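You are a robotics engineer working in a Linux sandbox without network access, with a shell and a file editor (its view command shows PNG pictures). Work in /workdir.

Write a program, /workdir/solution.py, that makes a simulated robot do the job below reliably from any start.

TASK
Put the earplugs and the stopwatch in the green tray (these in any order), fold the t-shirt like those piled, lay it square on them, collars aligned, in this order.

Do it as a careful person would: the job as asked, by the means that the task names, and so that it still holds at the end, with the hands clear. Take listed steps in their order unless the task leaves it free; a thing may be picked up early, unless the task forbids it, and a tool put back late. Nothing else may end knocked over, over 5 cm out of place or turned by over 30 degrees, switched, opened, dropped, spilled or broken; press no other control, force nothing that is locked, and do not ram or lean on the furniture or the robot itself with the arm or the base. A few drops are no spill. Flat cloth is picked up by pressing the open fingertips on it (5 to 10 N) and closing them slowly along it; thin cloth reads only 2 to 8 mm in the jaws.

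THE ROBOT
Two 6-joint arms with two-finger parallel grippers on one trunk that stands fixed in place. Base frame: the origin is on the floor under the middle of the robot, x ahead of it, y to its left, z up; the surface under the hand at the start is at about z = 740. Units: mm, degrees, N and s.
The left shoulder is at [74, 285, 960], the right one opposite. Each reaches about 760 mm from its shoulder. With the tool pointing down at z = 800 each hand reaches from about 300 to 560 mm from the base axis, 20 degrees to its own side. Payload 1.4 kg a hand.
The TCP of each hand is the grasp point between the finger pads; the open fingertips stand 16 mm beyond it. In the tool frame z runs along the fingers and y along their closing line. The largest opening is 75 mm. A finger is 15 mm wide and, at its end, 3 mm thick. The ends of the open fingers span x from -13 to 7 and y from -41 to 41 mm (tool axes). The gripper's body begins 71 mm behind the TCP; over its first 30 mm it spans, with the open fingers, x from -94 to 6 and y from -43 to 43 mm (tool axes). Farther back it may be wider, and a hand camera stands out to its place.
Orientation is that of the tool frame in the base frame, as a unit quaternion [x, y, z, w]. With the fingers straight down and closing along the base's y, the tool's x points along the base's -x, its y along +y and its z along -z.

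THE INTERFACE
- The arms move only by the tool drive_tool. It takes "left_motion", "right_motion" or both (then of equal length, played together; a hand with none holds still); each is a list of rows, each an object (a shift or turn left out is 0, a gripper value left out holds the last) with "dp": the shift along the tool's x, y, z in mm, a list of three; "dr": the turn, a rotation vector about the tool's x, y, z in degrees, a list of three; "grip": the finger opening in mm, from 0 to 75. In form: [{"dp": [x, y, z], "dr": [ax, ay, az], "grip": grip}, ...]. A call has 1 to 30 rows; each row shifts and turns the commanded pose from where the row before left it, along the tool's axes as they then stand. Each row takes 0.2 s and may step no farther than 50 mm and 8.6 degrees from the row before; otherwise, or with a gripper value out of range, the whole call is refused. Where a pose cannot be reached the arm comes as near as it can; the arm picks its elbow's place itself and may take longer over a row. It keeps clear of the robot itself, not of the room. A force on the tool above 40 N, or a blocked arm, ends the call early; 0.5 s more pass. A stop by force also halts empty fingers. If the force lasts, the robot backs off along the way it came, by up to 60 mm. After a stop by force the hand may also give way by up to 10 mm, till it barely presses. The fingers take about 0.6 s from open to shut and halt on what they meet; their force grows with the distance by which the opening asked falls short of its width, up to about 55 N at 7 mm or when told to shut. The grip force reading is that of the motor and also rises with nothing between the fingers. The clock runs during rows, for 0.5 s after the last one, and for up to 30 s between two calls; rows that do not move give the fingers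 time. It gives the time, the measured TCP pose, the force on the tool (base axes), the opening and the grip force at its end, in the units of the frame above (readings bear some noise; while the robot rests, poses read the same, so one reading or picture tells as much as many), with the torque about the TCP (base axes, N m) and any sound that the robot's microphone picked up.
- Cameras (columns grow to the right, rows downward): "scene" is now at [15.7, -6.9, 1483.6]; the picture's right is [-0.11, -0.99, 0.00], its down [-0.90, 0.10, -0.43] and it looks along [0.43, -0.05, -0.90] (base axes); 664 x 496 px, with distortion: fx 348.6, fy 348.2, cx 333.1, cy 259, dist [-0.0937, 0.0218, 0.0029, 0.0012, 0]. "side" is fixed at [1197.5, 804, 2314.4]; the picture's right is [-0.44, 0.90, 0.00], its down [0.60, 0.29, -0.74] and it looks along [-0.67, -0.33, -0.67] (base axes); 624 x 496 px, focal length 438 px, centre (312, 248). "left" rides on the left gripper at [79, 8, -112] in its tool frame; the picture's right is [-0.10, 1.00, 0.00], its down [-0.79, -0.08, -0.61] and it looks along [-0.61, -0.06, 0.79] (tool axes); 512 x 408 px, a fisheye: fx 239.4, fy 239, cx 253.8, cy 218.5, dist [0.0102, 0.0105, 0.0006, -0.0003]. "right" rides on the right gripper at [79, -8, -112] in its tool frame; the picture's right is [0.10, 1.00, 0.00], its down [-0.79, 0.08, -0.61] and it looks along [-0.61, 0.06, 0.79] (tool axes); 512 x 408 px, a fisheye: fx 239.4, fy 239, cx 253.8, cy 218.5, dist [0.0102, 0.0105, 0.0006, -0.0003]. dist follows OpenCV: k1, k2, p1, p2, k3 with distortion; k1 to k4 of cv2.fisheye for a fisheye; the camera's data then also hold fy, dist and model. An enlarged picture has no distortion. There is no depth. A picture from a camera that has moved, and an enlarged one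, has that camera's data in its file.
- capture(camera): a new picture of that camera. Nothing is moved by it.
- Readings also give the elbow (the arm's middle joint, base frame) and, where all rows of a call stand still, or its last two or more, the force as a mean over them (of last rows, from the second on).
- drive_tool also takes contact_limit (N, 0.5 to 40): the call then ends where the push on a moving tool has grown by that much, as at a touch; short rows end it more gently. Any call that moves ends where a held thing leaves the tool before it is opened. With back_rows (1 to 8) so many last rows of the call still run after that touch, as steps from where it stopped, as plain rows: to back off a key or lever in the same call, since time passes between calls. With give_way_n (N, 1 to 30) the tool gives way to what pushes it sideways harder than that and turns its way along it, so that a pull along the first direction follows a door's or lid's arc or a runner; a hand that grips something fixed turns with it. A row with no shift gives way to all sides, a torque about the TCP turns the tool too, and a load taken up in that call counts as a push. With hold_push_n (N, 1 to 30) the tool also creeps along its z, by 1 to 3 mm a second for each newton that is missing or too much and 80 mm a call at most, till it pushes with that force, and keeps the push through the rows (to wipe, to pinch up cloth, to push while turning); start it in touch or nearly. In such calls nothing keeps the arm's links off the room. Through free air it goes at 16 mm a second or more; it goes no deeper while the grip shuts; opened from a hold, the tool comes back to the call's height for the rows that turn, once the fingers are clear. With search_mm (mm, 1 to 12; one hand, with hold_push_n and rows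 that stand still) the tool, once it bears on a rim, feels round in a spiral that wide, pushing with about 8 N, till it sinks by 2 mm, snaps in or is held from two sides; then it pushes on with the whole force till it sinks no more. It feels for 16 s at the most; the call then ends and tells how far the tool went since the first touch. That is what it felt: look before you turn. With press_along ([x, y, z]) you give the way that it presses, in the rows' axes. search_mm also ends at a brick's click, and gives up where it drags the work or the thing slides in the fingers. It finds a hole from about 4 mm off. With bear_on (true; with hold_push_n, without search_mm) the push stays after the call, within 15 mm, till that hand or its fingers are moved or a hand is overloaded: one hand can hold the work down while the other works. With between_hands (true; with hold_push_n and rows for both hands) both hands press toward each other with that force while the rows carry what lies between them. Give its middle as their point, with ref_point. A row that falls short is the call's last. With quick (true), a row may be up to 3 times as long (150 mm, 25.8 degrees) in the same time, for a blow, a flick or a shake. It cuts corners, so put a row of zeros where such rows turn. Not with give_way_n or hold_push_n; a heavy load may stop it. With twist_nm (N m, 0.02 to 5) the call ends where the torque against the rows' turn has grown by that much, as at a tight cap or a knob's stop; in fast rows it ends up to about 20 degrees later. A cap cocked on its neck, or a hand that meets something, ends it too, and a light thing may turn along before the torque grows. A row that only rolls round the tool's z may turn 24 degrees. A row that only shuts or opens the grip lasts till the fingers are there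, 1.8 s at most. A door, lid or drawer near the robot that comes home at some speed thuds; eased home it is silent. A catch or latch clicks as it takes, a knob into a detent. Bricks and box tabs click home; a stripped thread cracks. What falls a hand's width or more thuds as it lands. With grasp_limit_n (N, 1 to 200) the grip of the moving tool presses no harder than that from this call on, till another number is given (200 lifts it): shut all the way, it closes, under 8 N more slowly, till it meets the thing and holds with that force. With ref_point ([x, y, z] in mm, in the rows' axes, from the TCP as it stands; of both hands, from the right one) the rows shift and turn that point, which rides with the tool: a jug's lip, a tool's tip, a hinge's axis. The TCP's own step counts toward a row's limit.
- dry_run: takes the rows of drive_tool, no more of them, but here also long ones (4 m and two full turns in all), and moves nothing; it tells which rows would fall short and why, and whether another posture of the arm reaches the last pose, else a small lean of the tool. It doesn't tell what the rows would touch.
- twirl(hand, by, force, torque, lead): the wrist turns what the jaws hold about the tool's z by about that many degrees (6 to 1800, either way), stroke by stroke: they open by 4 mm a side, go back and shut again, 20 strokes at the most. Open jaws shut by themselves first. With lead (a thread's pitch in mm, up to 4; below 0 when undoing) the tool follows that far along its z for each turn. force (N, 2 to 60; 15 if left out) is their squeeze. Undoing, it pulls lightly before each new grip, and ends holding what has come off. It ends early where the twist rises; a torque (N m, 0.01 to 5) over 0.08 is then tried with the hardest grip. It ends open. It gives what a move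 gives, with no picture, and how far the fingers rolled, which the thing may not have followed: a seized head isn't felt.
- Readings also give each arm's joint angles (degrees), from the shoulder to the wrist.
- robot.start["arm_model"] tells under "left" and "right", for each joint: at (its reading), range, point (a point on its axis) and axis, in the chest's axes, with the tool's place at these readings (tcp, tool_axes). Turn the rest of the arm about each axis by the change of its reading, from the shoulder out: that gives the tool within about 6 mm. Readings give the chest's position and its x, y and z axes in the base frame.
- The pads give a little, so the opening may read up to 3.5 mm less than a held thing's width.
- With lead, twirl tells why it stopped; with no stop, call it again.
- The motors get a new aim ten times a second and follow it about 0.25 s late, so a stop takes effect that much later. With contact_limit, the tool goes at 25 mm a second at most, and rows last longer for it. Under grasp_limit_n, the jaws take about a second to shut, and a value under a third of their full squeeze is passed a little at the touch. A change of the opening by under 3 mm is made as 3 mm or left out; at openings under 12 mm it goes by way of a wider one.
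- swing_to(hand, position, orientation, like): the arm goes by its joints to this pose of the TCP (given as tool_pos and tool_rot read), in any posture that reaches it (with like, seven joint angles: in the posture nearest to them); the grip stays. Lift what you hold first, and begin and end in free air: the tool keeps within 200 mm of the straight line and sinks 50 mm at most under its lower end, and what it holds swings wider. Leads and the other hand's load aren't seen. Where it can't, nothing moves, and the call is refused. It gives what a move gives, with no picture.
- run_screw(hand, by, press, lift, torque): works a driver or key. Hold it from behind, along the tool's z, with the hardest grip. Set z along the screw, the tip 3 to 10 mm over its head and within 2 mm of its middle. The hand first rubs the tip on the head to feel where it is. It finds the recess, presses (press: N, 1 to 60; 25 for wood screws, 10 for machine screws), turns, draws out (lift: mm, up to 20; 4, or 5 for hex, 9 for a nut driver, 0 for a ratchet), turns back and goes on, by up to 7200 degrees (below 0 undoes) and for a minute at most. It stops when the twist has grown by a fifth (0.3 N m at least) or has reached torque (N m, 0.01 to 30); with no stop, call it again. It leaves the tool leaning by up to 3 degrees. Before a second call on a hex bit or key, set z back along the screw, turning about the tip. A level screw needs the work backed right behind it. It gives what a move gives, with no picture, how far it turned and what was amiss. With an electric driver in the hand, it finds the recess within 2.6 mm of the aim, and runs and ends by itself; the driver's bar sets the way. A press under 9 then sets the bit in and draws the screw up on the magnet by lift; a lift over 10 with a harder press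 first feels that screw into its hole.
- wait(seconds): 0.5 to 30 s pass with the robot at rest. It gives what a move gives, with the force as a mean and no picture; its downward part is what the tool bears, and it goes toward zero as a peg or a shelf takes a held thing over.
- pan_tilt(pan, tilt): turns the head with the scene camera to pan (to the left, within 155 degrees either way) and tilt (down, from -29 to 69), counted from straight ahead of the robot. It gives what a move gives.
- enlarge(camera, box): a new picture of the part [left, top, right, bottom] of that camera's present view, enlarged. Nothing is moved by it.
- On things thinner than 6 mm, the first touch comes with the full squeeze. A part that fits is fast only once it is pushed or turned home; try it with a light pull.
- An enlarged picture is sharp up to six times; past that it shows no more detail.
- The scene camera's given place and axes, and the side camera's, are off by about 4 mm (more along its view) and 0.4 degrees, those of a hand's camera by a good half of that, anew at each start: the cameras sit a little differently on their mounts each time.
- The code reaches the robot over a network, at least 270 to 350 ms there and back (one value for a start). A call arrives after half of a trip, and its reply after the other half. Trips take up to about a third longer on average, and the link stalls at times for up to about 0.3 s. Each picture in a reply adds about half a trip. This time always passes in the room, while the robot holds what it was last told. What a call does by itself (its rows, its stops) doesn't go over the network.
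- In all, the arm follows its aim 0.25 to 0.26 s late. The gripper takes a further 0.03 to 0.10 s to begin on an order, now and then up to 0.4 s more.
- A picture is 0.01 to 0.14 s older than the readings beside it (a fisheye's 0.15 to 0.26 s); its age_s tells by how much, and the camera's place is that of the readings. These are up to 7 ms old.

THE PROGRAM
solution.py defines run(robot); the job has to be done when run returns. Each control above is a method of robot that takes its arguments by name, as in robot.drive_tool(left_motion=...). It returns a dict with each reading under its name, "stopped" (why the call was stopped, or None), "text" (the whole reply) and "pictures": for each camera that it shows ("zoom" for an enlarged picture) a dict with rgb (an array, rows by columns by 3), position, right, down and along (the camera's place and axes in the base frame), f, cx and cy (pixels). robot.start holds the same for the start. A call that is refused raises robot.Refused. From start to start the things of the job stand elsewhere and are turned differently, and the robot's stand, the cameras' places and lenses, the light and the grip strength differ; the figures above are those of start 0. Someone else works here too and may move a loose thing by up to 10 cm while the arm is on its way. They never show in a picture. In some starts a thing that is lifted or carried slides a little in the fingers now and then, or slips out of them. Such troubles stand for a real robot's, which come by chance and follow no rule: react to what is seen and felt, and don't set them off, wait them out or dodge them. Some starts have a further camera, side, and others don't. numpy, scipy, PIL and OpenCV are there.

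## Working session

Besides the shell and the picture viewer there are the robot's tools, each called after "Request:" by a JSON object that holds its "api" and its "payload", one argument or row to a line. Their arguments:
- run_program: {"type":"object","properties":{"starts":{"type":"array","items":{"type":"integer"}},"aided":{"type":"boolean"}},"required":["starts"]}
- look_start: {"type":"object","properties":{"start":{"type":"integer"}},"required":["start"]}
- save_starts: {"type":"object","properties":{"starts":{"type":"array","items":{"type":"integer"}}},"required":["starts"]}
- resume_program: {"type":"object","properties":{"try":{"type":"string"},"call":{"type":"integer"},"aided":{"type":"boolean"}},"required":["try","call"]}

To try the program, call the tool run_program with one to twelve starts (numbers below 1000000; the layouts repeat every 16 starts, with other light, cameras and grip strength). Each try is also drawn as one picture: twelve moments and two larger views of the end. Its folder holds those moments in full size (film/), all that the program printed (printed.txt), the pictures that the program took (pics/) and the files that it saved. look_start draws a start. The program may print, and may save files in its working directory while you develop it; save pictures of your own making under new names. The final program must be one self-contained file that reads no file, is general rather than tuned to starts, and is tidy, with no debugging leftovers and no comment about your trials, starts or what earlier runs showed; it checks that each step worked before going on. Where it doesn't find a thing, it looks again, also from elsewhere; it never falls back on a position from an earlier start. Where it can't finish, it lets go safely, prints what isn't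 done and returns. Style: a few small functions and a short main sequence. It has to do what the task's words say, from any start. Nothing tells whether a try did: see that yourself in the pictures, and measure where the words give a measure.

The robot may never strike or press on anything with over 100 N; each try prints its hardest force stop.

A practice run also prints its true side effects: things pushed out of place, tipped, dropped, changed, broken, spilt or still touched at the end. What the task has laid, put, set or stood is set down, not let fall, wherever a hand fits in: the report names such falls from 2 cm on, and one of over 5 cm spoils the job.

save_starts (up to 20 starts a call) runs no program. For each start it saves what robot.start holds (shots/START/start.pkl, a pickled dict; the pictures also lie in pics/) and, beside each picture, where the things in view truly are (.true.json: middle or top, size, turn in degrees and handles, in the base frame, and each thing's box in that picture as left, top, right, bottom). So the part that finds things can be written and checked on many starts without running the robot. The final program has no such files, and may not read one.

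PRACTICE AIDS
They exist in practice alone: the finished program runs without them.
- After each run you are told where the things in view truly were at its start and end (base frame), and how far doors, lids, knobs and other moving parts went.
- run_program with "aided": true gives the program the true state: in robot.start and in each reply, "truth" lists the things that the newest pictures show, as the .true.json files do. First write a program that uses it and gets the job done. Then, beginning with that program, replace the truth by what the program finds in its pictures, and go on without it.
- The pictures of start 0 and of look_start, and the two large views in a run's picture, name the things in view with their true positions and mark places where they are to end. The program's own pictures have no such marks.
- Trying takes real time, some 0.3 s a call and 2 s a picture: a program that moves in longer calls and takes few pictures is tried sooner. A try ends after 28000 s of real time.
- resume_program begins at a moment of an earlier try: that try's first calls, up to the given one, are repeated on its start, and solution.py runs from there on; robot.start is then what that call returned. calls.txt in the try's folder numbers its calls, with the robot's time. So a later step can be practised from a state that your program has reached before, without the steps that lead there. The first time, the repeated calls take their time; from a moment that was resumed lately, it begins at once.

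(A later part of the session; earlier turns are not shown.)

```bash
cd /workdir/dev; wc f/*; cat f/1_arm.py
```

```text
  341  2135 16036 f/1_arm.py
  202  1339  9335 f/2_see.py
  164  1180  8654 f/3_things.py
  309  2471 16372 f/4_cloth.py
   50   364  2999 f/9_debug.py
 1066  7489 53396 total
"""Puts the earplugs and the stopwatch in the tray, then folds the t-shirt and lays it on the pile.

Places are in the base frame (mm) and angles in degrees. A hand's place is the middle between its fingertips.
"""
import re
from collections import namedtuple

import cv2
import numpy as np
from scipy.ndimage import binary_fill_holes, map_coordinates
from scipy.optimize import least_squares
from scipy.spatial.transform import Rotation

X, Y, UP = np.eye(3)
SIDES = {'left': 1, 'right': -1}
TABLE, CLOTH, PILE_TOP = 740., 742., 783.
OBSTACLES = {}  # name: middle, half size and top of a thing that has been seen


class Unfinished(Exception):
    """A step could not be done."""


# ---------------------------------------------------------------- geometry

def unit(degrees):
    a = np.radians(degrees)
    return np.stack([np.cos(a), np.sin(a), 0 * a], -1)


def heading(d):
    return np.degrees(np.arctan2(d[..., 1], d[..., 0]))


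def left_of(d):
    return np.cross(UP, d)


def at_z(p, z=CLOTH):
    return np.array([p[0], p[1], z])


def distance(p, q):
    return np.hypot(p[0] - q[0], p[1] - q[1])


def turn(axis, degrees=1.):
    return Rotation.from_rotvec(axis * np.asarray(degrees, float)[..., None], degrees=True).as_matrix()


def rotvec(rot):
    return Rotation.from_matrix(rot).as_rotvec(degrees=True)


def angle(a, b):
    return np.degrees(np.arccos(((a * b).sum((-2, -1)) / 2 - .5).clip(-1, 1)))


def tool(yaw=0, lean=0):
    """Orientation of a hand that faces yaw, its fingertips level and leaning that way."""
    return turn(UP, yaw) @ turn(Y, 180 - lean)


def leaning(yaw, lean, toward):
    """Orientation of a hand that faces yaw while its fingers lean toward another heading."""
    return turn(np.cross(unit(toward), UP), lean) @ tool(yaw)


# ---------------------------------------------------------------- model of the arms

BASE = {hand: np.array([60., 300. * side, 960.]) for hand, side in SIDES.items()}
SHOULDER, UPPER_ARM, FOREARM, WRIST_LINK = 20., 264., 252.2, 74.
TIP = np.array([-3., 0., 16.])  # from the TCP, in tool axes
WRIST = TIP + [44., 0., 166.3]
LOW, HIGH = np.array([[-88., -88., -90., -72., -86., -116.], [88., 118., 159., 99.5, 86., 116.]])
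STIFF = np.array([80., 80., 80., 10., 10., 10.])  # N m per radian
PLAY = np.array([.45, 1.2, .9, 1.1, .8, .8])  # by this much friction holds each joint back
REACH = 772
PLATE_FRONT, PLATE_SIDE, PLATE_TOP = 164, 440, 867
BALLS = np.array([(-44, 0, -130), (-44, 0, -90), (-70, 25, -70), (-70, -25, -70), (-15, 25, -70), (-15, -25, -70),
                  (-15, 20, -25), (-15, -20, -25), (-3, 20, 5), (-3, -20, 5), (82, 0, -115), (40, 0, -113)]) - TIP
RADII = np.array([50] * 5 + [58] + [50] * 4 + [52] * 2 + [40] * 2 + [28] * 4 + [22, 22, 12, 12, 24, 10])
PARK = {'left': (np.array([250., 550, 930]), tool(50)), 'right': (np.array([220., -620, 930]), tool(-60))}


def inverse(hand, tip, rots):
    """Joint angles for each orientation, and the least margin that they leave to the arm's limits."""
    rots = rots.reshape(-1, 3, 3)
    wrist = tip - rots @ WRIST - BASE[hand]
    out, x, z = unit(heading(wrist)), rots[:, :, 0], rots[:, :, 2]
    pitch = np.arctan2(-z[:, 2], (z * out).sum(1))
    ahead, high = (wrist * out).sum(1) - SHOULDER - WRIST_LINK * np.cos(pitch), wrist[:, 2] + WRIST_LINK * np.sin(pitch)
    span = np.hypot(ahead, high)
    bend = np.arccos(np.clip((span ** 2 - UPPER_ARM ** 2 - FOREARM ** 2) / (2 * UPPER_ARM * FOREARM), -1, 1))
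    lift = np.arctan2(ahead, high) - np.arctan2(FOREARM * np.sin(bend), UPPER_ARM + FOREARM * np.cos(bend))
    unrolled = -out * np.sin(pitch)[:, None] - UP * np.cos(pitch)[:, None]
    roll = np.arctan2((np.cross(z, unrolled) * x).sum(1), (unrolled * x).sum(1))
    sway = np.arcsin((z * left_of(out)).sum(1).clip(-1, 1))
    q = np.c_[heading(wrist), np.degrees(np.c_[lift, bend, np.pi / 2 + pitch - lift - bend, sway, roll])]
    return q, np.minimum(np.minimum(q - LOW, HIGH - q).min(1), (UPPER_ARM + FOREARM - span) * .4)


def solve(hand, tip, rot):
    return inverse(hand, tip, rot)[0][0]


def forward(hand, q):
    """The hand's place and orientation and the places of shoulder, elbow and wrist, for each row of joint angles."""
    q = np.atleast_2d(q)
    out = unit(q[:, 0])
    joints = [BASE[hand] + SHOULDER * out]
    for length, slope in zip((UPPER_ARM, FOREARM, WRIST_LINK), np.radians(np.cumsum(q[:, 1:4], 1)).T):
        joints.append(joints[-1] + length * (out * np.sin(slope)[:, None] + UP * np.cos(slope)[:, None]))
    rots = turn(UP, q[:, 0]) @ turn(Y, q[:, 1:4].sum(1)) @ turn(X, -q[:, 4]) @ turn(UP, q[:, 5])
    return joints[-1] + rots @ WRIST, rots, np.stack(joints, 1)


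def levers(hand, q):
    """How far the fingertips rise (m) for a radian of each joint."""
    heights = forward(hand, q + np.r_[np.zeros((1, 6)), np.eye(6) * .01])[0][:, 2]
    return (heights[1:] - heights[0]) / np.radians(.01) / 1000


def bearing(hand, q, force):
    """What to add to the joints' aim so that the soft arm presses down with this force, within a safe offset."""
    lever = levers(hand, q)
    return np.degrees(-min(force, .056 / (lever ** 2 / STIFF).sum()) * lever / STIFF)


def hull(opening):
    """Corners of the fingers, the gripper and its camera, from the fingertips in tool axes."""
    g = opening / 2
    rings = [(16, -13, 7, g + 3.5), (-10, -34, 7, g + 8.5), (-37, -55, 7, g + 12.5), (-59, -94, 7, 62),
             (-85, -94, 7, 43), (-109, -90, 15, 32), (-174, -76, -12, 32)]
    body = [(x, y, z) for z, back, front, half in rings for x in (back, front) for y in (-half, half)]
    camera = [(x, y, z) for x in (66, 98) for y in (-16, 16) for z in (-130, -98)]
    return np.array(body + camera + [(35, 0, -112)]) - TIP


def clearance(tip, rots, opening, sink):
    """Least distance of the hand from the robot's plate (after sinking by sink), the table and the obstacles."""
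    x, y, z = np.moveaxis(rots @ hull(opening).T + np.reshape(tip, (-1, 3, 1)), 1, 0)
    room = np.maximum(np.maximum(x - PLATE_FRONT, abs(y) - PLATE_SIDE), z - sink - PLATE_TOP).min(1)
    x, y, z = x[:, 8:], y[:, 8:], z[:, 8:]
    room = np.minimum(room, z.min(1) - TABLE - 8)
    for middle, half, top in OBSTACLES.values():
        beside = np.maximum(abs(x - middle[0]) - half[0], abs(y - middle[1]) - half[1])
        room = np.minimum(room, np.maximum(beside, z - top).min(1))
    return room


def elbow_room(hand, q, tip, rots):
    """Distance by which the hand and its camera clear their own upper arm."""
    slope, out = np.radians(q[:, 1:2]), unit(q[:, 0])
    arm = (out * np.sin(slope) + UP * np.cos(slope))[:, None]
    parts = (tip - BASE[hand] - SHOULDER * out)[:, None] + BALLS[2:11] @ rots.transpose(0, 2, 1)
    along = (parts * arm).sum(-1, keepdims=True).clip(0, UPPER_ARM)
    return (np.linalg.norm(parts - along * arm, axis=-1) - RADII[-10:-1] - ([60] * 8 + [40])).min(1)


def apart(left, right):
    """Least distance between the two arms at these joint angles."""
    def balls(hand, q):
        tips, rots, p = forward(hand, q)
        links = [p[:, i:i + 1] + (p[:, i + 1:i + 2] - p[:, i:i + 1]) * np.arange(0, 1, .2)[:, None] for i in (0, 1)]
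        return np.concatenate([*links, p[:, 2:], tips[:, None] + BALLS @ rots.transpose(0, 2, 1)], 1).astype(np.float32)

    a, b = balls('left', left), balls('right', right)
    squares = (a * a).sum(-1)[:, :, None] + (b * b).sum(-1)[:, None] - 2 * a @ b.transpose(0, 2, 1)
    return (np.sqrt(squares.clip(0)) - RADII[:, None] - RADII).min((1, 2))


def other(hand):
    return 'right' if hand == 'left' else 'left'


def strain(hand, tip, rots, margin=6, opening=45, sink=0, beside=None):
    """Joint angles for each orientation, and a price for nearing limits, obstacles or the other arm's angles beside."""
    q, room = inverse(hand, tip, rots)
    free = np.minimum(clearance(tip, rots, opening, sink), elbow_room(hand, q, tip, rots))
    price = 20 * (np.maximum(margin - room, 0) + np.maximum(6 - free, 0))
    if beside is not None:
        price += 3 * np.maximum(46 - apart(**{hand: q, other(hand): beside}), 0)
    return q, price


def spread_turns(count, most):
    axes = np.random.default_rng(0).normal(size=(count, 3))
    return turn(axes / np.linalg.norm(axes, axis=1)[:, None], most * np.linspace(0, 1, count) ** .7)


NUDGES = spread_turns(2500, 120), spread_turns(500, 24), spread_turns(500, 6)


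def nearest(hand, tip, like, **limits):
    """The orientation that reaches tip freely and is least turned from like."""
    best = like
    for nudges in NUDGES:
        rots = nudges @ best
        best = rots[np.argmin(strain(hand, tip, rots, **limits)[1] + angle(rots, like))]
    return best


def postures(tips, likes, **limits):
    """Joint angles that bring each hand to its tip, near its liked orientation and clear of the other hand."""
    q = {}
    for hand in 2 * sorted(tips, reverse=True):
        if hand not in q or len(q) == 2 and apart(**q)[0] < 44:
            q[hand] = solve(hand, tips[hand], nearest(hand, tips[hand], likes[hand], beside=q.get(other(hand)), **limits))
    return q


# ---------------------------------------------------------------- driving the arms

class Arms:
    """Moves the arms through stations. A station maps hands to joint aims and may set 'grip', 'step' (mm) and 'rows'."""

    def __init__(self, robot):
        self.robot, self.last, self.view = robot, robot.start, None
        self.aim = {hand: self.joints(hand) for hand in SIDES}

    def pose(self, hand):
        rot = Rotation.from_quat(self.last[hand + '_tool_rot']).as_matrix()
        return self.last[hand + '_tool_pos'] + rot @ TIP, rot

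    def joints(self, hand):
        return solve(hand, *self.pose(hand))

    def gap(self, hand):
        return self.last[hand + '_finger_gap']

    def steered(self, hand, q):
        """The aim that brings the sticky joints from where they are to q."""
        now = self.joints(hand)
        lag, way = self.aim[hand] - now, np.sign(q - now)
        return np.where(abs(q - now) < .1, self.aim[hand], q + np.where(way * lag > .5 * PLAY, lag, way * PLAY))

    def rows(self, station, hands):
        """The rows that lead from the present aims to the station's, which become the aims."""
        ends, count = {hand: station.get(hand, self.aim[hand]) for hand in hands}, station.get('rows', 1)
        for hand in hands:
            tips, rots, _ = forward(hand, np.linspace(self.aim[hand], ends[hand], 9))
            shift = np.linalg.norm(np.diff(tips, axis=0), axis=1).max() / station.get('step', 44)
            count = max(count, int(np.ceil(8 * max(shift, angle(rots[:-1], rots[1:]).max() / 8.2))))
        rows = [{} for _ in range(count)]
        for hand in hands:
            tips, rots, _ = forward(hand, np.linspace(self.aim[hand], ends[hand], count + 1))
            for row, shift, a, b in zip(rows, np.diff(tips - rots @ TIP, axis=0), rots, rots[1:]):
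                row[hand] = {'dp': (a.T @ shift).tolist(), 'dr': rotvec(a.T @ b).tolist()}
            if 'grip' in station and hand in station:
                rows[0][hand]['grip'] = float(station['grip'])
        self.aim.update(ends)
        return rows

    def go(self, *stations, **options):
        """Plays the stations and tells whether all went well. One that is out of reach is skipped."""
        hands = [hand for hand in SIDES if any(hand in station for station in stations)]
        rows = [(i, row) for i, station in enumerate(stations) for row in self.rows(station, hands)]
        for first in range(0, len(rows) if hands else 0, 30):
            part = rows[first:first + 30]
            self.last = self.robot.drive_tool(**{hand + '_motion': [row[hand] for _, row in part] for hand in hands}, **options)
            short = re.search(r'out of reach.*?row (\d+)', self.last['text'])
            if self.last['stopped'] or short:
                self.aim.update({hand: self.joints(hand) for hand in hands})
                if short:
                    self.go(*stations[part[min(int(short[1]), len(part)) - 1][0] + 1:], **options)
                return False
        return True

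    def path(self, ways, end=None, likes=None, step=35, opening=10):
        """Stations along each hand's way, in the orientations likes or else turning evenly toward end."""
        def rot(hand, q):
            return forward(hand, q)[1][0]

        q, lead, stations = {hand: self.joints(hand) for hand in ways}, dict.fromkeys(ways, 0), []
        count = len(next(iter(ways.values())))
        if not likes:
            last = postures({h: way[-1] for h, way in ways.items()}, end or {h: rot(h, q[h]) for h in ways}, opening=opening)
        for i in range(count):
            like = {h: likes[h][i] if likes else rot(h, q[h]) @ turn(rotvec(rot(h, q[h]).T @ rot(h, last[h])), 1 / (count - i))
                    for h in ways}
            was, q = q, postures({h: way[i] for h, way in ways.items()}, like, opening=opening)
            lead = {h: np.clip(lead[h] + 2 * (q[h] - was[h]), -PLAY, PLAY) for h in ways}
            stations.append({'step': step, **{h: q[h] + lead[h] for h in ways}})
        return stations

    def follow(self, ways, **manner):
        return self.go(*self.path(ways, **manner))

    def settle(self, hand, tip, rot):
        """Brings a hand to rest as exactly as can be at a pose close by."""
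        q = postures({hand: tip}, {hand: rot}, margin=3, opening=self.gap(hand))[hand]
        return self.go({hand: self.steered(hand, q), 'step': 20}, {'rows': 1})

    def travel(self, goals, **more):
        """Takes the hands through free air to their joint aims, in the order that keeps the arms farthest apart."""
        def room(order):
            at, least = dict(self.aim), 55
            for move in order:
                least = min(least, apart(**{h: np.linspace(at[h], move.get(h, at[h]), 12) for h in SIDES}).min())
                at.update(move)
            return least

        singly = [{hand: q} for hand, q in goals.items()]
        order = max([goals], singly, singly[::-1], key=room)
        if not any(self.go(*[{**move, **more} for move in order], {'rows': 1}) for _ in range(2)):
            raise Unfinished('an arm is blocked')

    def park(self, hands):
        self.travel({hand: solve(hand, *PARK[hand]) for hand in hands})

    def clear_view(self):
        """Swings the arms out of the way and turns the head to the table."""
        for hand, (tip, rot) in PARK.items():
            self.last = self.robot.swing_to(hand=hand, position=(tip - rot @ TIP).tolist(),
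                                            orientation=Rotation.from_matrix(rot).as_quat().tolist())
            self.aim[hand] = self.joints(hand) if self.last['stopped'] else solve(hand, tip, rot)
        self.robot.pan_tilt(pan=0, tilt=62)
        self.view = self.capture('scene')

    def capture(self, camera):
        return self.robot.capture(camera=camera)['pictures'][camera]

    def look(self, middle, half):
        """An enlarged picture, by the head's camera, of the table within half (x, y) of middle."""
        seen = project(self.view, [at_z(middle, TABLE) + [half[0] * i, half[1] * j, 0] for i in (-1, 1) for j in (-1, 1)])
        size = self.view['rgb'].shape[1::-1]
        box = np.r_[seen.min(0).clip(0, size), seen.max(0).clip(0, size)].astype(int)
        return self.robot.enlarge(camera='scene', box=box.tolist())['pictures']['zoom']

    def let_go(self):
        """Lowers whatever a hand still holds till it touches, then opens and lifts the hand."""
        for hand in SIDES:
            self.aim[hand] = self.joints(hand)
        holding = [hand for hand in SIDES if self.gap(hand) < 30 or self.last[hand + '_grasp_force'] > 5]
        if holding:
            self.go(*self.path({hand: [at_z(self.pose(hand)[0], TABLE + 10)] for hand in holding}), contact_limit=10)
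            self.go({**{hand: self.joints(hand) for hand in holding}, 'grip': 70, 'rows': 4})
            self.follow({hand: [at_z(self.pose(hand)[0], PILE_TOP + 90)] for hand in holding})
```

```bash
cd /workdir/dev; cat f/2_see.py
```

```text
# ---------------------------------------------------------------- seeing

CELL = 1.5
GRID = np.stack(np.meshgrid(np.arange(140., 880, CELL), np.arange(-720., 720, CELL), indexing='ij'), -1)
WHOLE_TABLE = (510, 0), (340, 690)
SHIRT_PLACE = (480, 10), (310, 410)
COMPASS = unit(np.arange(0., 360, 15))[:, :2].T


def project(pic, points):
    """The pixels at which a picture shows these points."""
    x, y, z = np.moveaxis((np.asarray(points, float) - pic['position']) @ np.c_[pic['right'], pic['down'], pic['along']], -1, 0)
    k = pic.get('dist')
    if pic.get('model') == 'fisheye':
        r = np.hypot(x, y) + 1e-9
        t = np.arctan2(r, z)
        scale = t * np.polyval(np.r_[k[::-1], 1], t * t) / r
        u, v = x * scale, y * scale
    else:
        u, v = x / z, y / z
        if k is not None:
            r2 = u * u + v * v
            scale = 1 + k[0] * r2 + k[1] * r2 ** 2 + k[4] * r2 ** 3
            u, v = u * scale + 2 * k[2] * u * v + k[3] * (r2 + 2 * u * u), v * scale + k[2] * (r2 + 2 * v * v) + 2 * k[3] * u * v
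    return np.stack([pic['f'] * u + pic['cx'], pic.get('fy', pic['f']) * v + pic['cy']], -1)


def rays(pic, pixels):
    """The directions in which a hand's fisheye sees these pixels."""
    p = (pixels - [pic['cx'], pic['cy']]) / [pic['f'], pic['fy']]
    seen = t = np.linalg.norm(p, axis=1) + 1e-9
    for _ in range(6):
        t = seen / np.polyval(np.r_[pic['dist'][::-1], 1], t * t)
    return np.c_[p * (np.sin(t) / seen)[:, None], np.cos(t)] @ np.array([pic['right'], pic['down'], pic['along']])


def plan(pic, z):
    """The picture's colours at the places of GRID on the level z."""
    pixels = project(pic, np.insert(GRID, 2, z, -1)).astype(np.float32)
    return cv2.remap(cv2.GaussianBlur(pic['rgb'], (0, 0), .6), pixels, None, cv2.INTER_LINEAR).astype(np.float32)


def morph(mask, how, radius):
    disc = cv2.getStructuringElement(cv2.MORPH_ELLIPSE, (2 * radius + 1,) * 2)
    return cv2.morphologyEx(mask.astype(np.uint8), how, disc) > 0


def patches(mask, least):
    """The connected parts of a plan that cover at least so many square mm, the largest first."""
    _, labels, stats, _ = cv2.connectedComponentsWithStats(mask.astype(np.uint8), connectivity=4)
    return [labels == i for i in np.argsort(-stats[:, 4]) if i and stats[i, 4] * CELL ** 2 >= least]


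def blue(rgb):
    r, g, b = np.moveaxis(rgb, -1, 0)
    return cv2.morphologyEx((((b - r) / (b + r + 12) > .2) & (b > g)).astype(np.uint8), cv2.MORPH_OPEN, np.ones((3, 3))) > 0


def solid(mask):
    return binary_fill_holes(morph(mask, cv2.MORPH_CLOSE, 4))


def search(arms, name, spot, place=WHOLE_TABLE):
    """What spot finds in a picture from the head or, failing that, in wider ones and those from each hand."""
    for view in (place, WHOLE_TABLE):
        found = spot(arms.look(*view))
        if found is not None:
            return found
    for hand, side in SIDES.items():
        for y in (420, 150):
            arms.travel(postures({hand: np.array([450., y * side, 920])}, {hand: tool(0, 25)}))
            found = spot(arms.capture(hand))
            arms.park([hand])
            if found is not None:
                return found
    raise Unfinished(f'cannot find the {name}')


def hand_error(arms, hand, outline, z=CLOTH + 2):
    """Shift and turn of the true hand against its reading, from how its camera sees the shirt's known outline."""
    pic, tip = arms.capture(hand), arms.pose(hand)[0]
    rgb = cv2.GaussianBlur(pic['rgb'], (0, 0), .8).astype(np.float32)
    cloth = morph(blue(rgb), cv2.MORPH_CLOSE, 6)
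    bare = ~cloth & (rgb[..., 0] > .5 * np.percentile(rgb[..., 0][~cloth], 85))
    border = cloth & ~morph(cloth, cv2.MORPH_ERODE, 1) & morph(bare, cv2.MORPH_DILATE, 3)
    sight = rays(pic, np.argwhere(border)[:, ::-1].astype(float))
    outside, inside = (cv2.distanceTransform(mask.astype(np.uint8), cv2.DIST_L2, 5) for mask in (~outline, outline))
    field = CELL * cv2.GaussianBlur(outside - inside, (0, 0), 1).astype(float)

    def landing(error):
        rot = turn(error[3:])
        eye, ray = tip + error[:3] + rot @ (pic['position'] - tip), sight @ rot.T
        far = (z - eye[2]) / np.minimum(ray[:, 2], -.05)
        p = eye[:2] + far[:, None] * ray[:, :2]
        return map_coordinates(field, ((p - GRID[0, 0]) / CELL).T, order=1, mode='nearest'), p, far

    error, spread = np.zeros(6), np.array([7., 7, 6, 3, 3, 3])
    off, p, far = landing(error)
    keep = (far < 520) & (sight[:, 2] < -.3) & (p[:, 0] > 150) & (abs(off) < 15 + .12 * far)
    sight, weight = sight[keep], 240 * np.sqrt(-sight[keep, 2]) / far[keep]
    if len(sight) < 60:
        return error
    for scale in (12, 8, 5, 3, 2, 2, 1.5, 1.5, 1.5):
        miss = landing(error)[0] * weight
        slope = np.stack([landing(error + step)[0] * weight - miss for step in np.eye(6) * .2], 1) / .2
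        trust = .1 / (scale ** 2 + miss ** 2) / (1 + (miss / scale / 3) ** 2)
        error = error - np.linalg.solve(slope.T * trust @ slope + np.diag(spread ** -2), slope.T @ (trust * miss) + error / spread ** 2)
    return error * ((abs(landing(error)[0] * weight) < 2).mean() > .4)


# ---------------------------------------------------------------- outlines of cloth

def extreme(points, direction):
    along = points @ direction[:2]
    return at_z(points[along > along.max() - 2.5].mean(0))


def rim(outline, u, v, along):
    """The outline's point on the side v, that far along u."""
    points = GRID[outline]
    off = abs(points @ u[:2] - along)
    return at_z(u * along + v * (points[off < off.min() + 6] @ v[:2]).max())


def end_line(outline, middle, u):
    """How far along u the middle part of the outline reaches."""
    points = GRID[outline]
    return np.percentile(points[abs((points - middle[:2]) @ left_of(u)[:2]) < 62] @ u[:2], 99.8)


def long_axis(outline, u, first, last):
    """Far end, direction and width of a shape that lies roughly along u, from these shares of its two sides."""
    points = GRID[outline]
    along, across = points @ u[:2], points @ left_of(u)[:2]
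    cuts = along.min() + np.linspace(first, last, 30) * np.ptp(along)
    sides = np.array([(across[abs(along - cut) < 2].max(), across[abs(along - cut) < 2].min()) for cut in cuts])
    middle = u * cuts.mean() + left_of(u) * sides.mean()
    u = unit(heading(u) + np.degrees(np.arctan(np.polyfit(cuts, sides.mean(1), 1)[0])))
    return at_z(middle + u * ((points @ u[:2]).max() - middle @ u)), u, np.ptp(sides.mean(0))


Flat = namedtuple('Flat', 'hem u span')  # middle of the hem, direction to the collar, half the span of the sleeves
Packet = namedtuple('Packet', 'middle u length width')  # u points to the collar
SHIRT_LENGTH, HEM_TO_CUFF = 487, 386


def flat_frame(outline):
    u = X
    for _ in range(3):
        left, right = (extreme(GRID[outline], .26 * u + side * left_of(u)) for side in (1, -1))
        u = unit(heading(left - right) - 90)
    return Flat((left + right) / 2 - HEM_TO_CUFF * u, u, distance(left, right) / 2)


def with_hem(outline, flat):
    """The outline carried on behind the robot's plate, down to the hem."""
    along, across = (GRID - flat.hem[:2]) @ flat.u[:2], GRID @ left_of(flat.u)[:2]
    band = across[outline & (along > 30) & (along < max(40, along[outline].min() + 10))]
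    return outline & (along > 30) | (along > 0) & (along <= 30) & (across > band.min()) & (across < band.max())


def packet(outline, roughly):
    """The tightest box round the folded shirt, whose collar points to about that heading."""
    def ends(u, share):
        return np.percentile(GRID[outline] @ np.c_[u, left_of(u)][:2], [share, 100 - share], axis=0)

    u = min(unit(roughly + np.arange(-44., 45)), key=lambda u: np.prod(np.diff(ends(u, 1), axis=0)))
    low, high = ends(u, .2)
    return Packet(at_z((low + high) / 2 @ [u, left_of(u)]), u, *(high - low))


def find_pile(arms):
    """The pile of folded shirts and the part of the table that it hides. It is the printed cloth farthest to the right."""
    def spot(pic):
        found = [solid(patch) for patch in patches(blue(plan(pic, PILE_TOP - 15)), 25000)
                 if (binary_fill_holes(patch) & ~patch).sum() > 200]
        outline = min(found, key=lambda patch: GRID[patch][:, 1].mean(), default=None)
        return None if outline is None or outline.sum() * CELL ** 2 > 65000 else outline

    middle = GRID[search(arms, 'pile', spot)].mean(0)
    outline, u = search(arms, 'pile', spot, (middle, (200, 200))), X
    for _ in range(3):
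        end, u, width = long_axis(outline, u, .15, .8)
    length = SHIRT_LENGTH / 2
    middle = at_z(end + u * (np.percentile(GRID[outline] @ u[:2], 98) - end @ u - length / 2 + 15), PILE_TOP)
    OBSTACLES['pile'] = middle, (130, 120), PILE_TOP + 2
    return Packet(middle, u, length, width)


def cloth_patches(pic, pile, z):
    """The patches of cloth in a picture that don't belong to the pile."""
    along, across = np.moveaxis((GRID - pile.middle[:2]) @ np.c_[pile.u, left_of(pile.u)][:2], -1, 0)
    return patches(blue(plan(pic, z)) & ~((abs(along - 10) < 150) & (across < 116)), 300)


def find_shirt(arms, pile, z=CLOTH + 2):
    def spot(pic):
        return next((solid(patch) for patch in cloth_patches(pic, pile, z) if patch.sum() * CELL ** 2 > 25000), None)

    return search(arms, 't-shirt', spot, SHIRT_PLACE)
```

```bash
cd /workdir/dev; cat f/3_things.py
```

```text
# ---------------------------------------------------------------- the small things and the tray

Thing = namedtuple('Thing', 'name hues vivid area height corners grip round slot')
Spot = namedtuple('Spot', 'foot yaw')


def block(*levels):
    """Corners of a block from its half length, half width, height and chamfer at several levels."""
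    return np.array([(i * (x - a), j * (y - b), z) for x, y, z, cut in levels
                     for a, b in ((cut, 0), (0, cut)) for i in (1, -1) for j in (1, -1)], float)


JAR_SIDE = np.array([unit(float(t)) * 23.5 + UP * z for t in range(-90, 91, 15) for z in (0, 34)])
EARPLUGS = Thing('earplugs', (8, 31), .5, 1200, 44, JAR_SIDE, grip=13, round=True, slot=-43)
STOPWATCH = Thing('stopwatch', (34, 64), .5, 3300, 20, block((33, 25, 3, 3), (33, 25, 17, 3), (30, 22, 20, 3)),
                  grip=3, round=False, slot=34)
TRAY = Thing('green tray', (90, 160), .3, 24000, 35, block((88, 58, 0, 7), (90, 60, 35, 7)), grip=0, round=False, slot=0)
TRAY_FLOOR, TRAY_INSIDE = 4, (80, 50)


def locate(pic, thing, near=None, unsure=.1):
    """Fits a thing's known shape to its patch of colour. Its level may be off by about unsure (mm)."""
    z = TABLE + thing.height / 2
    hue, vivid, light = np.moveaxis(cv2.cvtColor(plan(pic, z), cv2.COLOR_RGB2HSV), -1, 0)
    mask = (hue > thing.hues[0]) & (hue < thing.hues[1]) & (vivid > thing.vivid) & (light > 40)
    for patch in patches(morph(mask, cv2.MORPH_CLOSE, 2), .2 * thing.area):
        middle = GRID[patch].mean(0)
        if min(distance(middle, base) for base in BASE.values()) < REACH and (near is None or distance(middle, near) < 140):
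            break
    else:
        return None
    seen = (project(pic, np.insert(GRID[patch], 2, z, 1)) @ COMPASS).max(0)

    def misfit(p):
        shown = (project(pic, thing.corners @ turn(UP, p[3]).T + p[:3]) @ COMPASS).max(0)
        return np.r_[shown - seen - p[4], (p[2] - TABLE) / unsure, (p[4] - 1) / .3]

    fits = [least_squares(misfit, [*middle, TABLE, yaw, 1], loss='soft_l1') for yaw in (20, 110, 200, 290)]
    best = min(fits, key=lambda fit: fit.cost).x
    return Spot(best[:3], (best[3] + 90) % 180 - 90)


def find(arms, thing):
    """Where a thing stands, from a look at the table and a closer one; it is noted as an obstacle."""
    rough = search(arms, thing.name, lambda pic: locate(pic, thing))
    size = abs(thing.corners).max()
    spot = locate(arms.look(rough.foot, (size + 60,) * 2), thing, rough.foot) or rough
    half = abs(thing.corners @ turn(UP, spot.yaw).T).max(0) + 5 if thing is TRAY else (45, 45)
    OBSTACLES[thing.name] = spot.foot, half, TABLE + thing.height + 4
    return spot


def hold_pose(hand, thing, foot, twist, lean):
    """The pose in which a hand holds a thing, twisted from the arm's heading. A flat hand takes it higher and less deep."""
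    yaw = heading(foot - BASE[hand]) + twist
    deep = np.sign(lean) * np.interp(abs(lean), (0, 44, 60), (0, 7, -5))
    high = np.minimum(thing.grip + np.interp(abs(lean), (0, 44, 60), (0, 7, 28)), thing.height - 4)
    return foot + unit(yaw) * deep[..., None] + UP * high[..., None], tool(yaw, lean)


def choose_hold(arms, hand, thing, spot, goal):
    """Twist and lean for taking a thing, and those for setting it down level at goal."""
    twists, leans = np.arange(-112., 113, 4), np.arange(-20., 61, 2)
    twist, lean = (grid.ravel() for grid in np.meshgrid(twists, leans, indexing='ij'))

    def prices(at, any_way, like):
        tips, rots = hold_pose(hand, thing, at_z(at.foot, TABLE), twist, lean)
        q, price = strain(hand, tips, rots, margin=4, opening=75)
        askew = abs((heading(at.foot - BASE[hand]) + twist - at.yaw + 90) % 180 - 90) * (not any_way)
        price += np.minimum(askew * (1 + askew / 8), 200 + 20 * (90 - askew)) + np.maximum(45 - q[:, 2], 0)
        return (price + .15 * angle(rots, like) + .05 * abs(twist)).reshape(len(twists), -1)

    here, there = prices(spot, thing.round, arms.pose(hand)[1]), prices(goal, False, tool(goal.yaw))
    total = here[:, :, None] + there.min(0) + (leans[:, None] - leans) ** 2 / 6
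    i, j, k = np.unravel_index(total.argmin(), total.shape)
    return np.array([twists[i], leans[j]]), np.array([twists[there[:, k].argmin()], leans[k]])


def take(arms, hand, thing, spot, goal):
    """Closes in on a thing under the hand's own camera and grips it. Gives its place and the two holds, or None."""
    close = False
    for _ in range(7):
        first, last = choose_hold(arms, hand, thing, spot, goal)
        tip, rot = hold_pose(hand, thing, spot.foot, *first)
        now = arms.pose(hand)
        off = distance(tip, now[0]) + angle(rot, now[1])
        if close and off < 20:
            arms.settle(hand, (tip + at_z(tip, now[0][2])) / 2, rot)
            if arms.settle(hand, tip, rot):
                arms.go({hand: arms.aim[hand], 'grip': 0, 'rows': 6}, grasp_limit_n=30)
            return (spot.foot, first, last) if 35 < arms.gap(hand) < 72 else None
        if close and off >= 50:
            arms.follow({hand: [now[0] + UP * 50]}, opening=75)
        close = off < 50
        if close:
            arms.settle(hand, at_z(tip, spot.foot[2] + thing.height + 16), rot)
        else:
            arms.travel(postures({hand: at_z(tip, TABLE + 85)}, {hand: rot}, opening=75), grip=75)
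        spot = locate(arms.capture(hand), thing, spot.foot, unsure=4)
        if spot is None:
            break
    return None


def bring(arms, hand, thing, foot, first, last, goal):
    """Carries the held thing low over the table, and over what is in its way, to above goal. Tells whether it is still held."""
    def level(p):
        under = [top for middle, half, top in OBSTACLES.values() if (abs(p - middle)[:2] < np.add(half, 70)).all()]
        return max([TABLE + 14, *under]) + 22

    shares = np.linspace(0, 1, int(distance(foot, goal.foot) / 45) + 2)[:, None]
    feet = [at_z(p, level(p)) for p in foot + (goal.foot - foot) * shares]
    tips, rots = zip(*[hold_pose(hand, thing, p, *hold) for p, hold in zip(feet, first + (last - first) * shares)])
    arms.go(*arms.path({hand: tips}, likes={hand: rots}, step=30, opening=50), {'rows': 1})
    return arms.gap(hand) > 35 and distance(arms.pose(hand)[0], tips[-1]) < 40


def set_down(arms, hand, thing, foot, hold):
    """Lowers the held thing till it bears lightly on what is under it."""
    tip, rot = hold_pose(hand, thing, foot, *hold)
    arms.settle(hand, at_z(tip, arms.pose(hand)[0][2]), rot)
    arms.settle(hand, tip + UP * 14, rot)
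    q = solve(hand, tip - UP * 4, rot)
    arms.go({hand: arms.steered(hand, q) + bearing(hand, q, 2), 'step': 7}, {'rows': 2})


def withdraw(arms, hand):
    """Opens the fingers a little where they are, lifts them clear and parks the hand."""
    arms.go({hand: arms.joints(hand), 'grip': np.clip(arms.gap(hand) + 16, 64, 75), 'rows': 4}, grasp_limit_n=200)
    tip = arms.pose(hand)[0]
    arms.follow({hand: [tip + UP * 25, at_z(tip, max(tip[2] + 50, TABLE + 110))]}, step=20, opening=64)
    arms.park([hand])


def stow(arms, thing, pile):
    """Gets a thing into the tray. If only the right hand reaches it, that hand first sets it down beside the shirt."""
    for tries_left in range(6, -1, -1):
        tray, spot = find(arms, TRAY), find(arms, thing)
        del OBSTACLES[thing.name]
        if (abs((spot.foot - tray.foot) @ turn(UP, tray.yaw))[:2] < TRAY_INSIDE).all():
            return
        if not tries_left:
            raise Unfinished(f'cannot get the {thing.name} into the tray')
        outline = find_shirt(arms, pile)
        flat = flat_frame(outline)
        if distance(spot.foot, BASE['left']) < max(560, distance(spot.foot, BASE['right'])):
            hand, goal = 'left', Spot(tray.foot + unit(tray.yaw) * thing.slot + UP * TRAY_FLOOR, tray.yaw)
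        else:
            beside = at_z(rim(outline, flat.u, left_of(flat.u), flat.hem @ flat.u + 78) + left_of(flat.u) * 42, TABLE)
            hand, goal = 'right', Spot(beside, heading(beside - BASE['right']))
        taken = take(arms, hand, thing, spot, goal)
        if taken and bring(arms, hand, thing, *taken, goal):
            error = hand_error(arms, hand, with_hem(outline, flat))[:3] if hand == 'left' else 0
            set_down(arms, hand, thing, goal.foot - error, taken[2])
        withdraw(arms, hand)


def stow_things(arms, pile):
    """Takes the nearer and taller thing first, so that it isn't in the way of the other."""
    order = sorted((EARPLUGS, STOPWATCH), key=lambda thing: distance(find(arms, thing).foot, BASE['right']) - 3 * thing.height)
    for thing in order:
        stow(arms, thing, pile)
```

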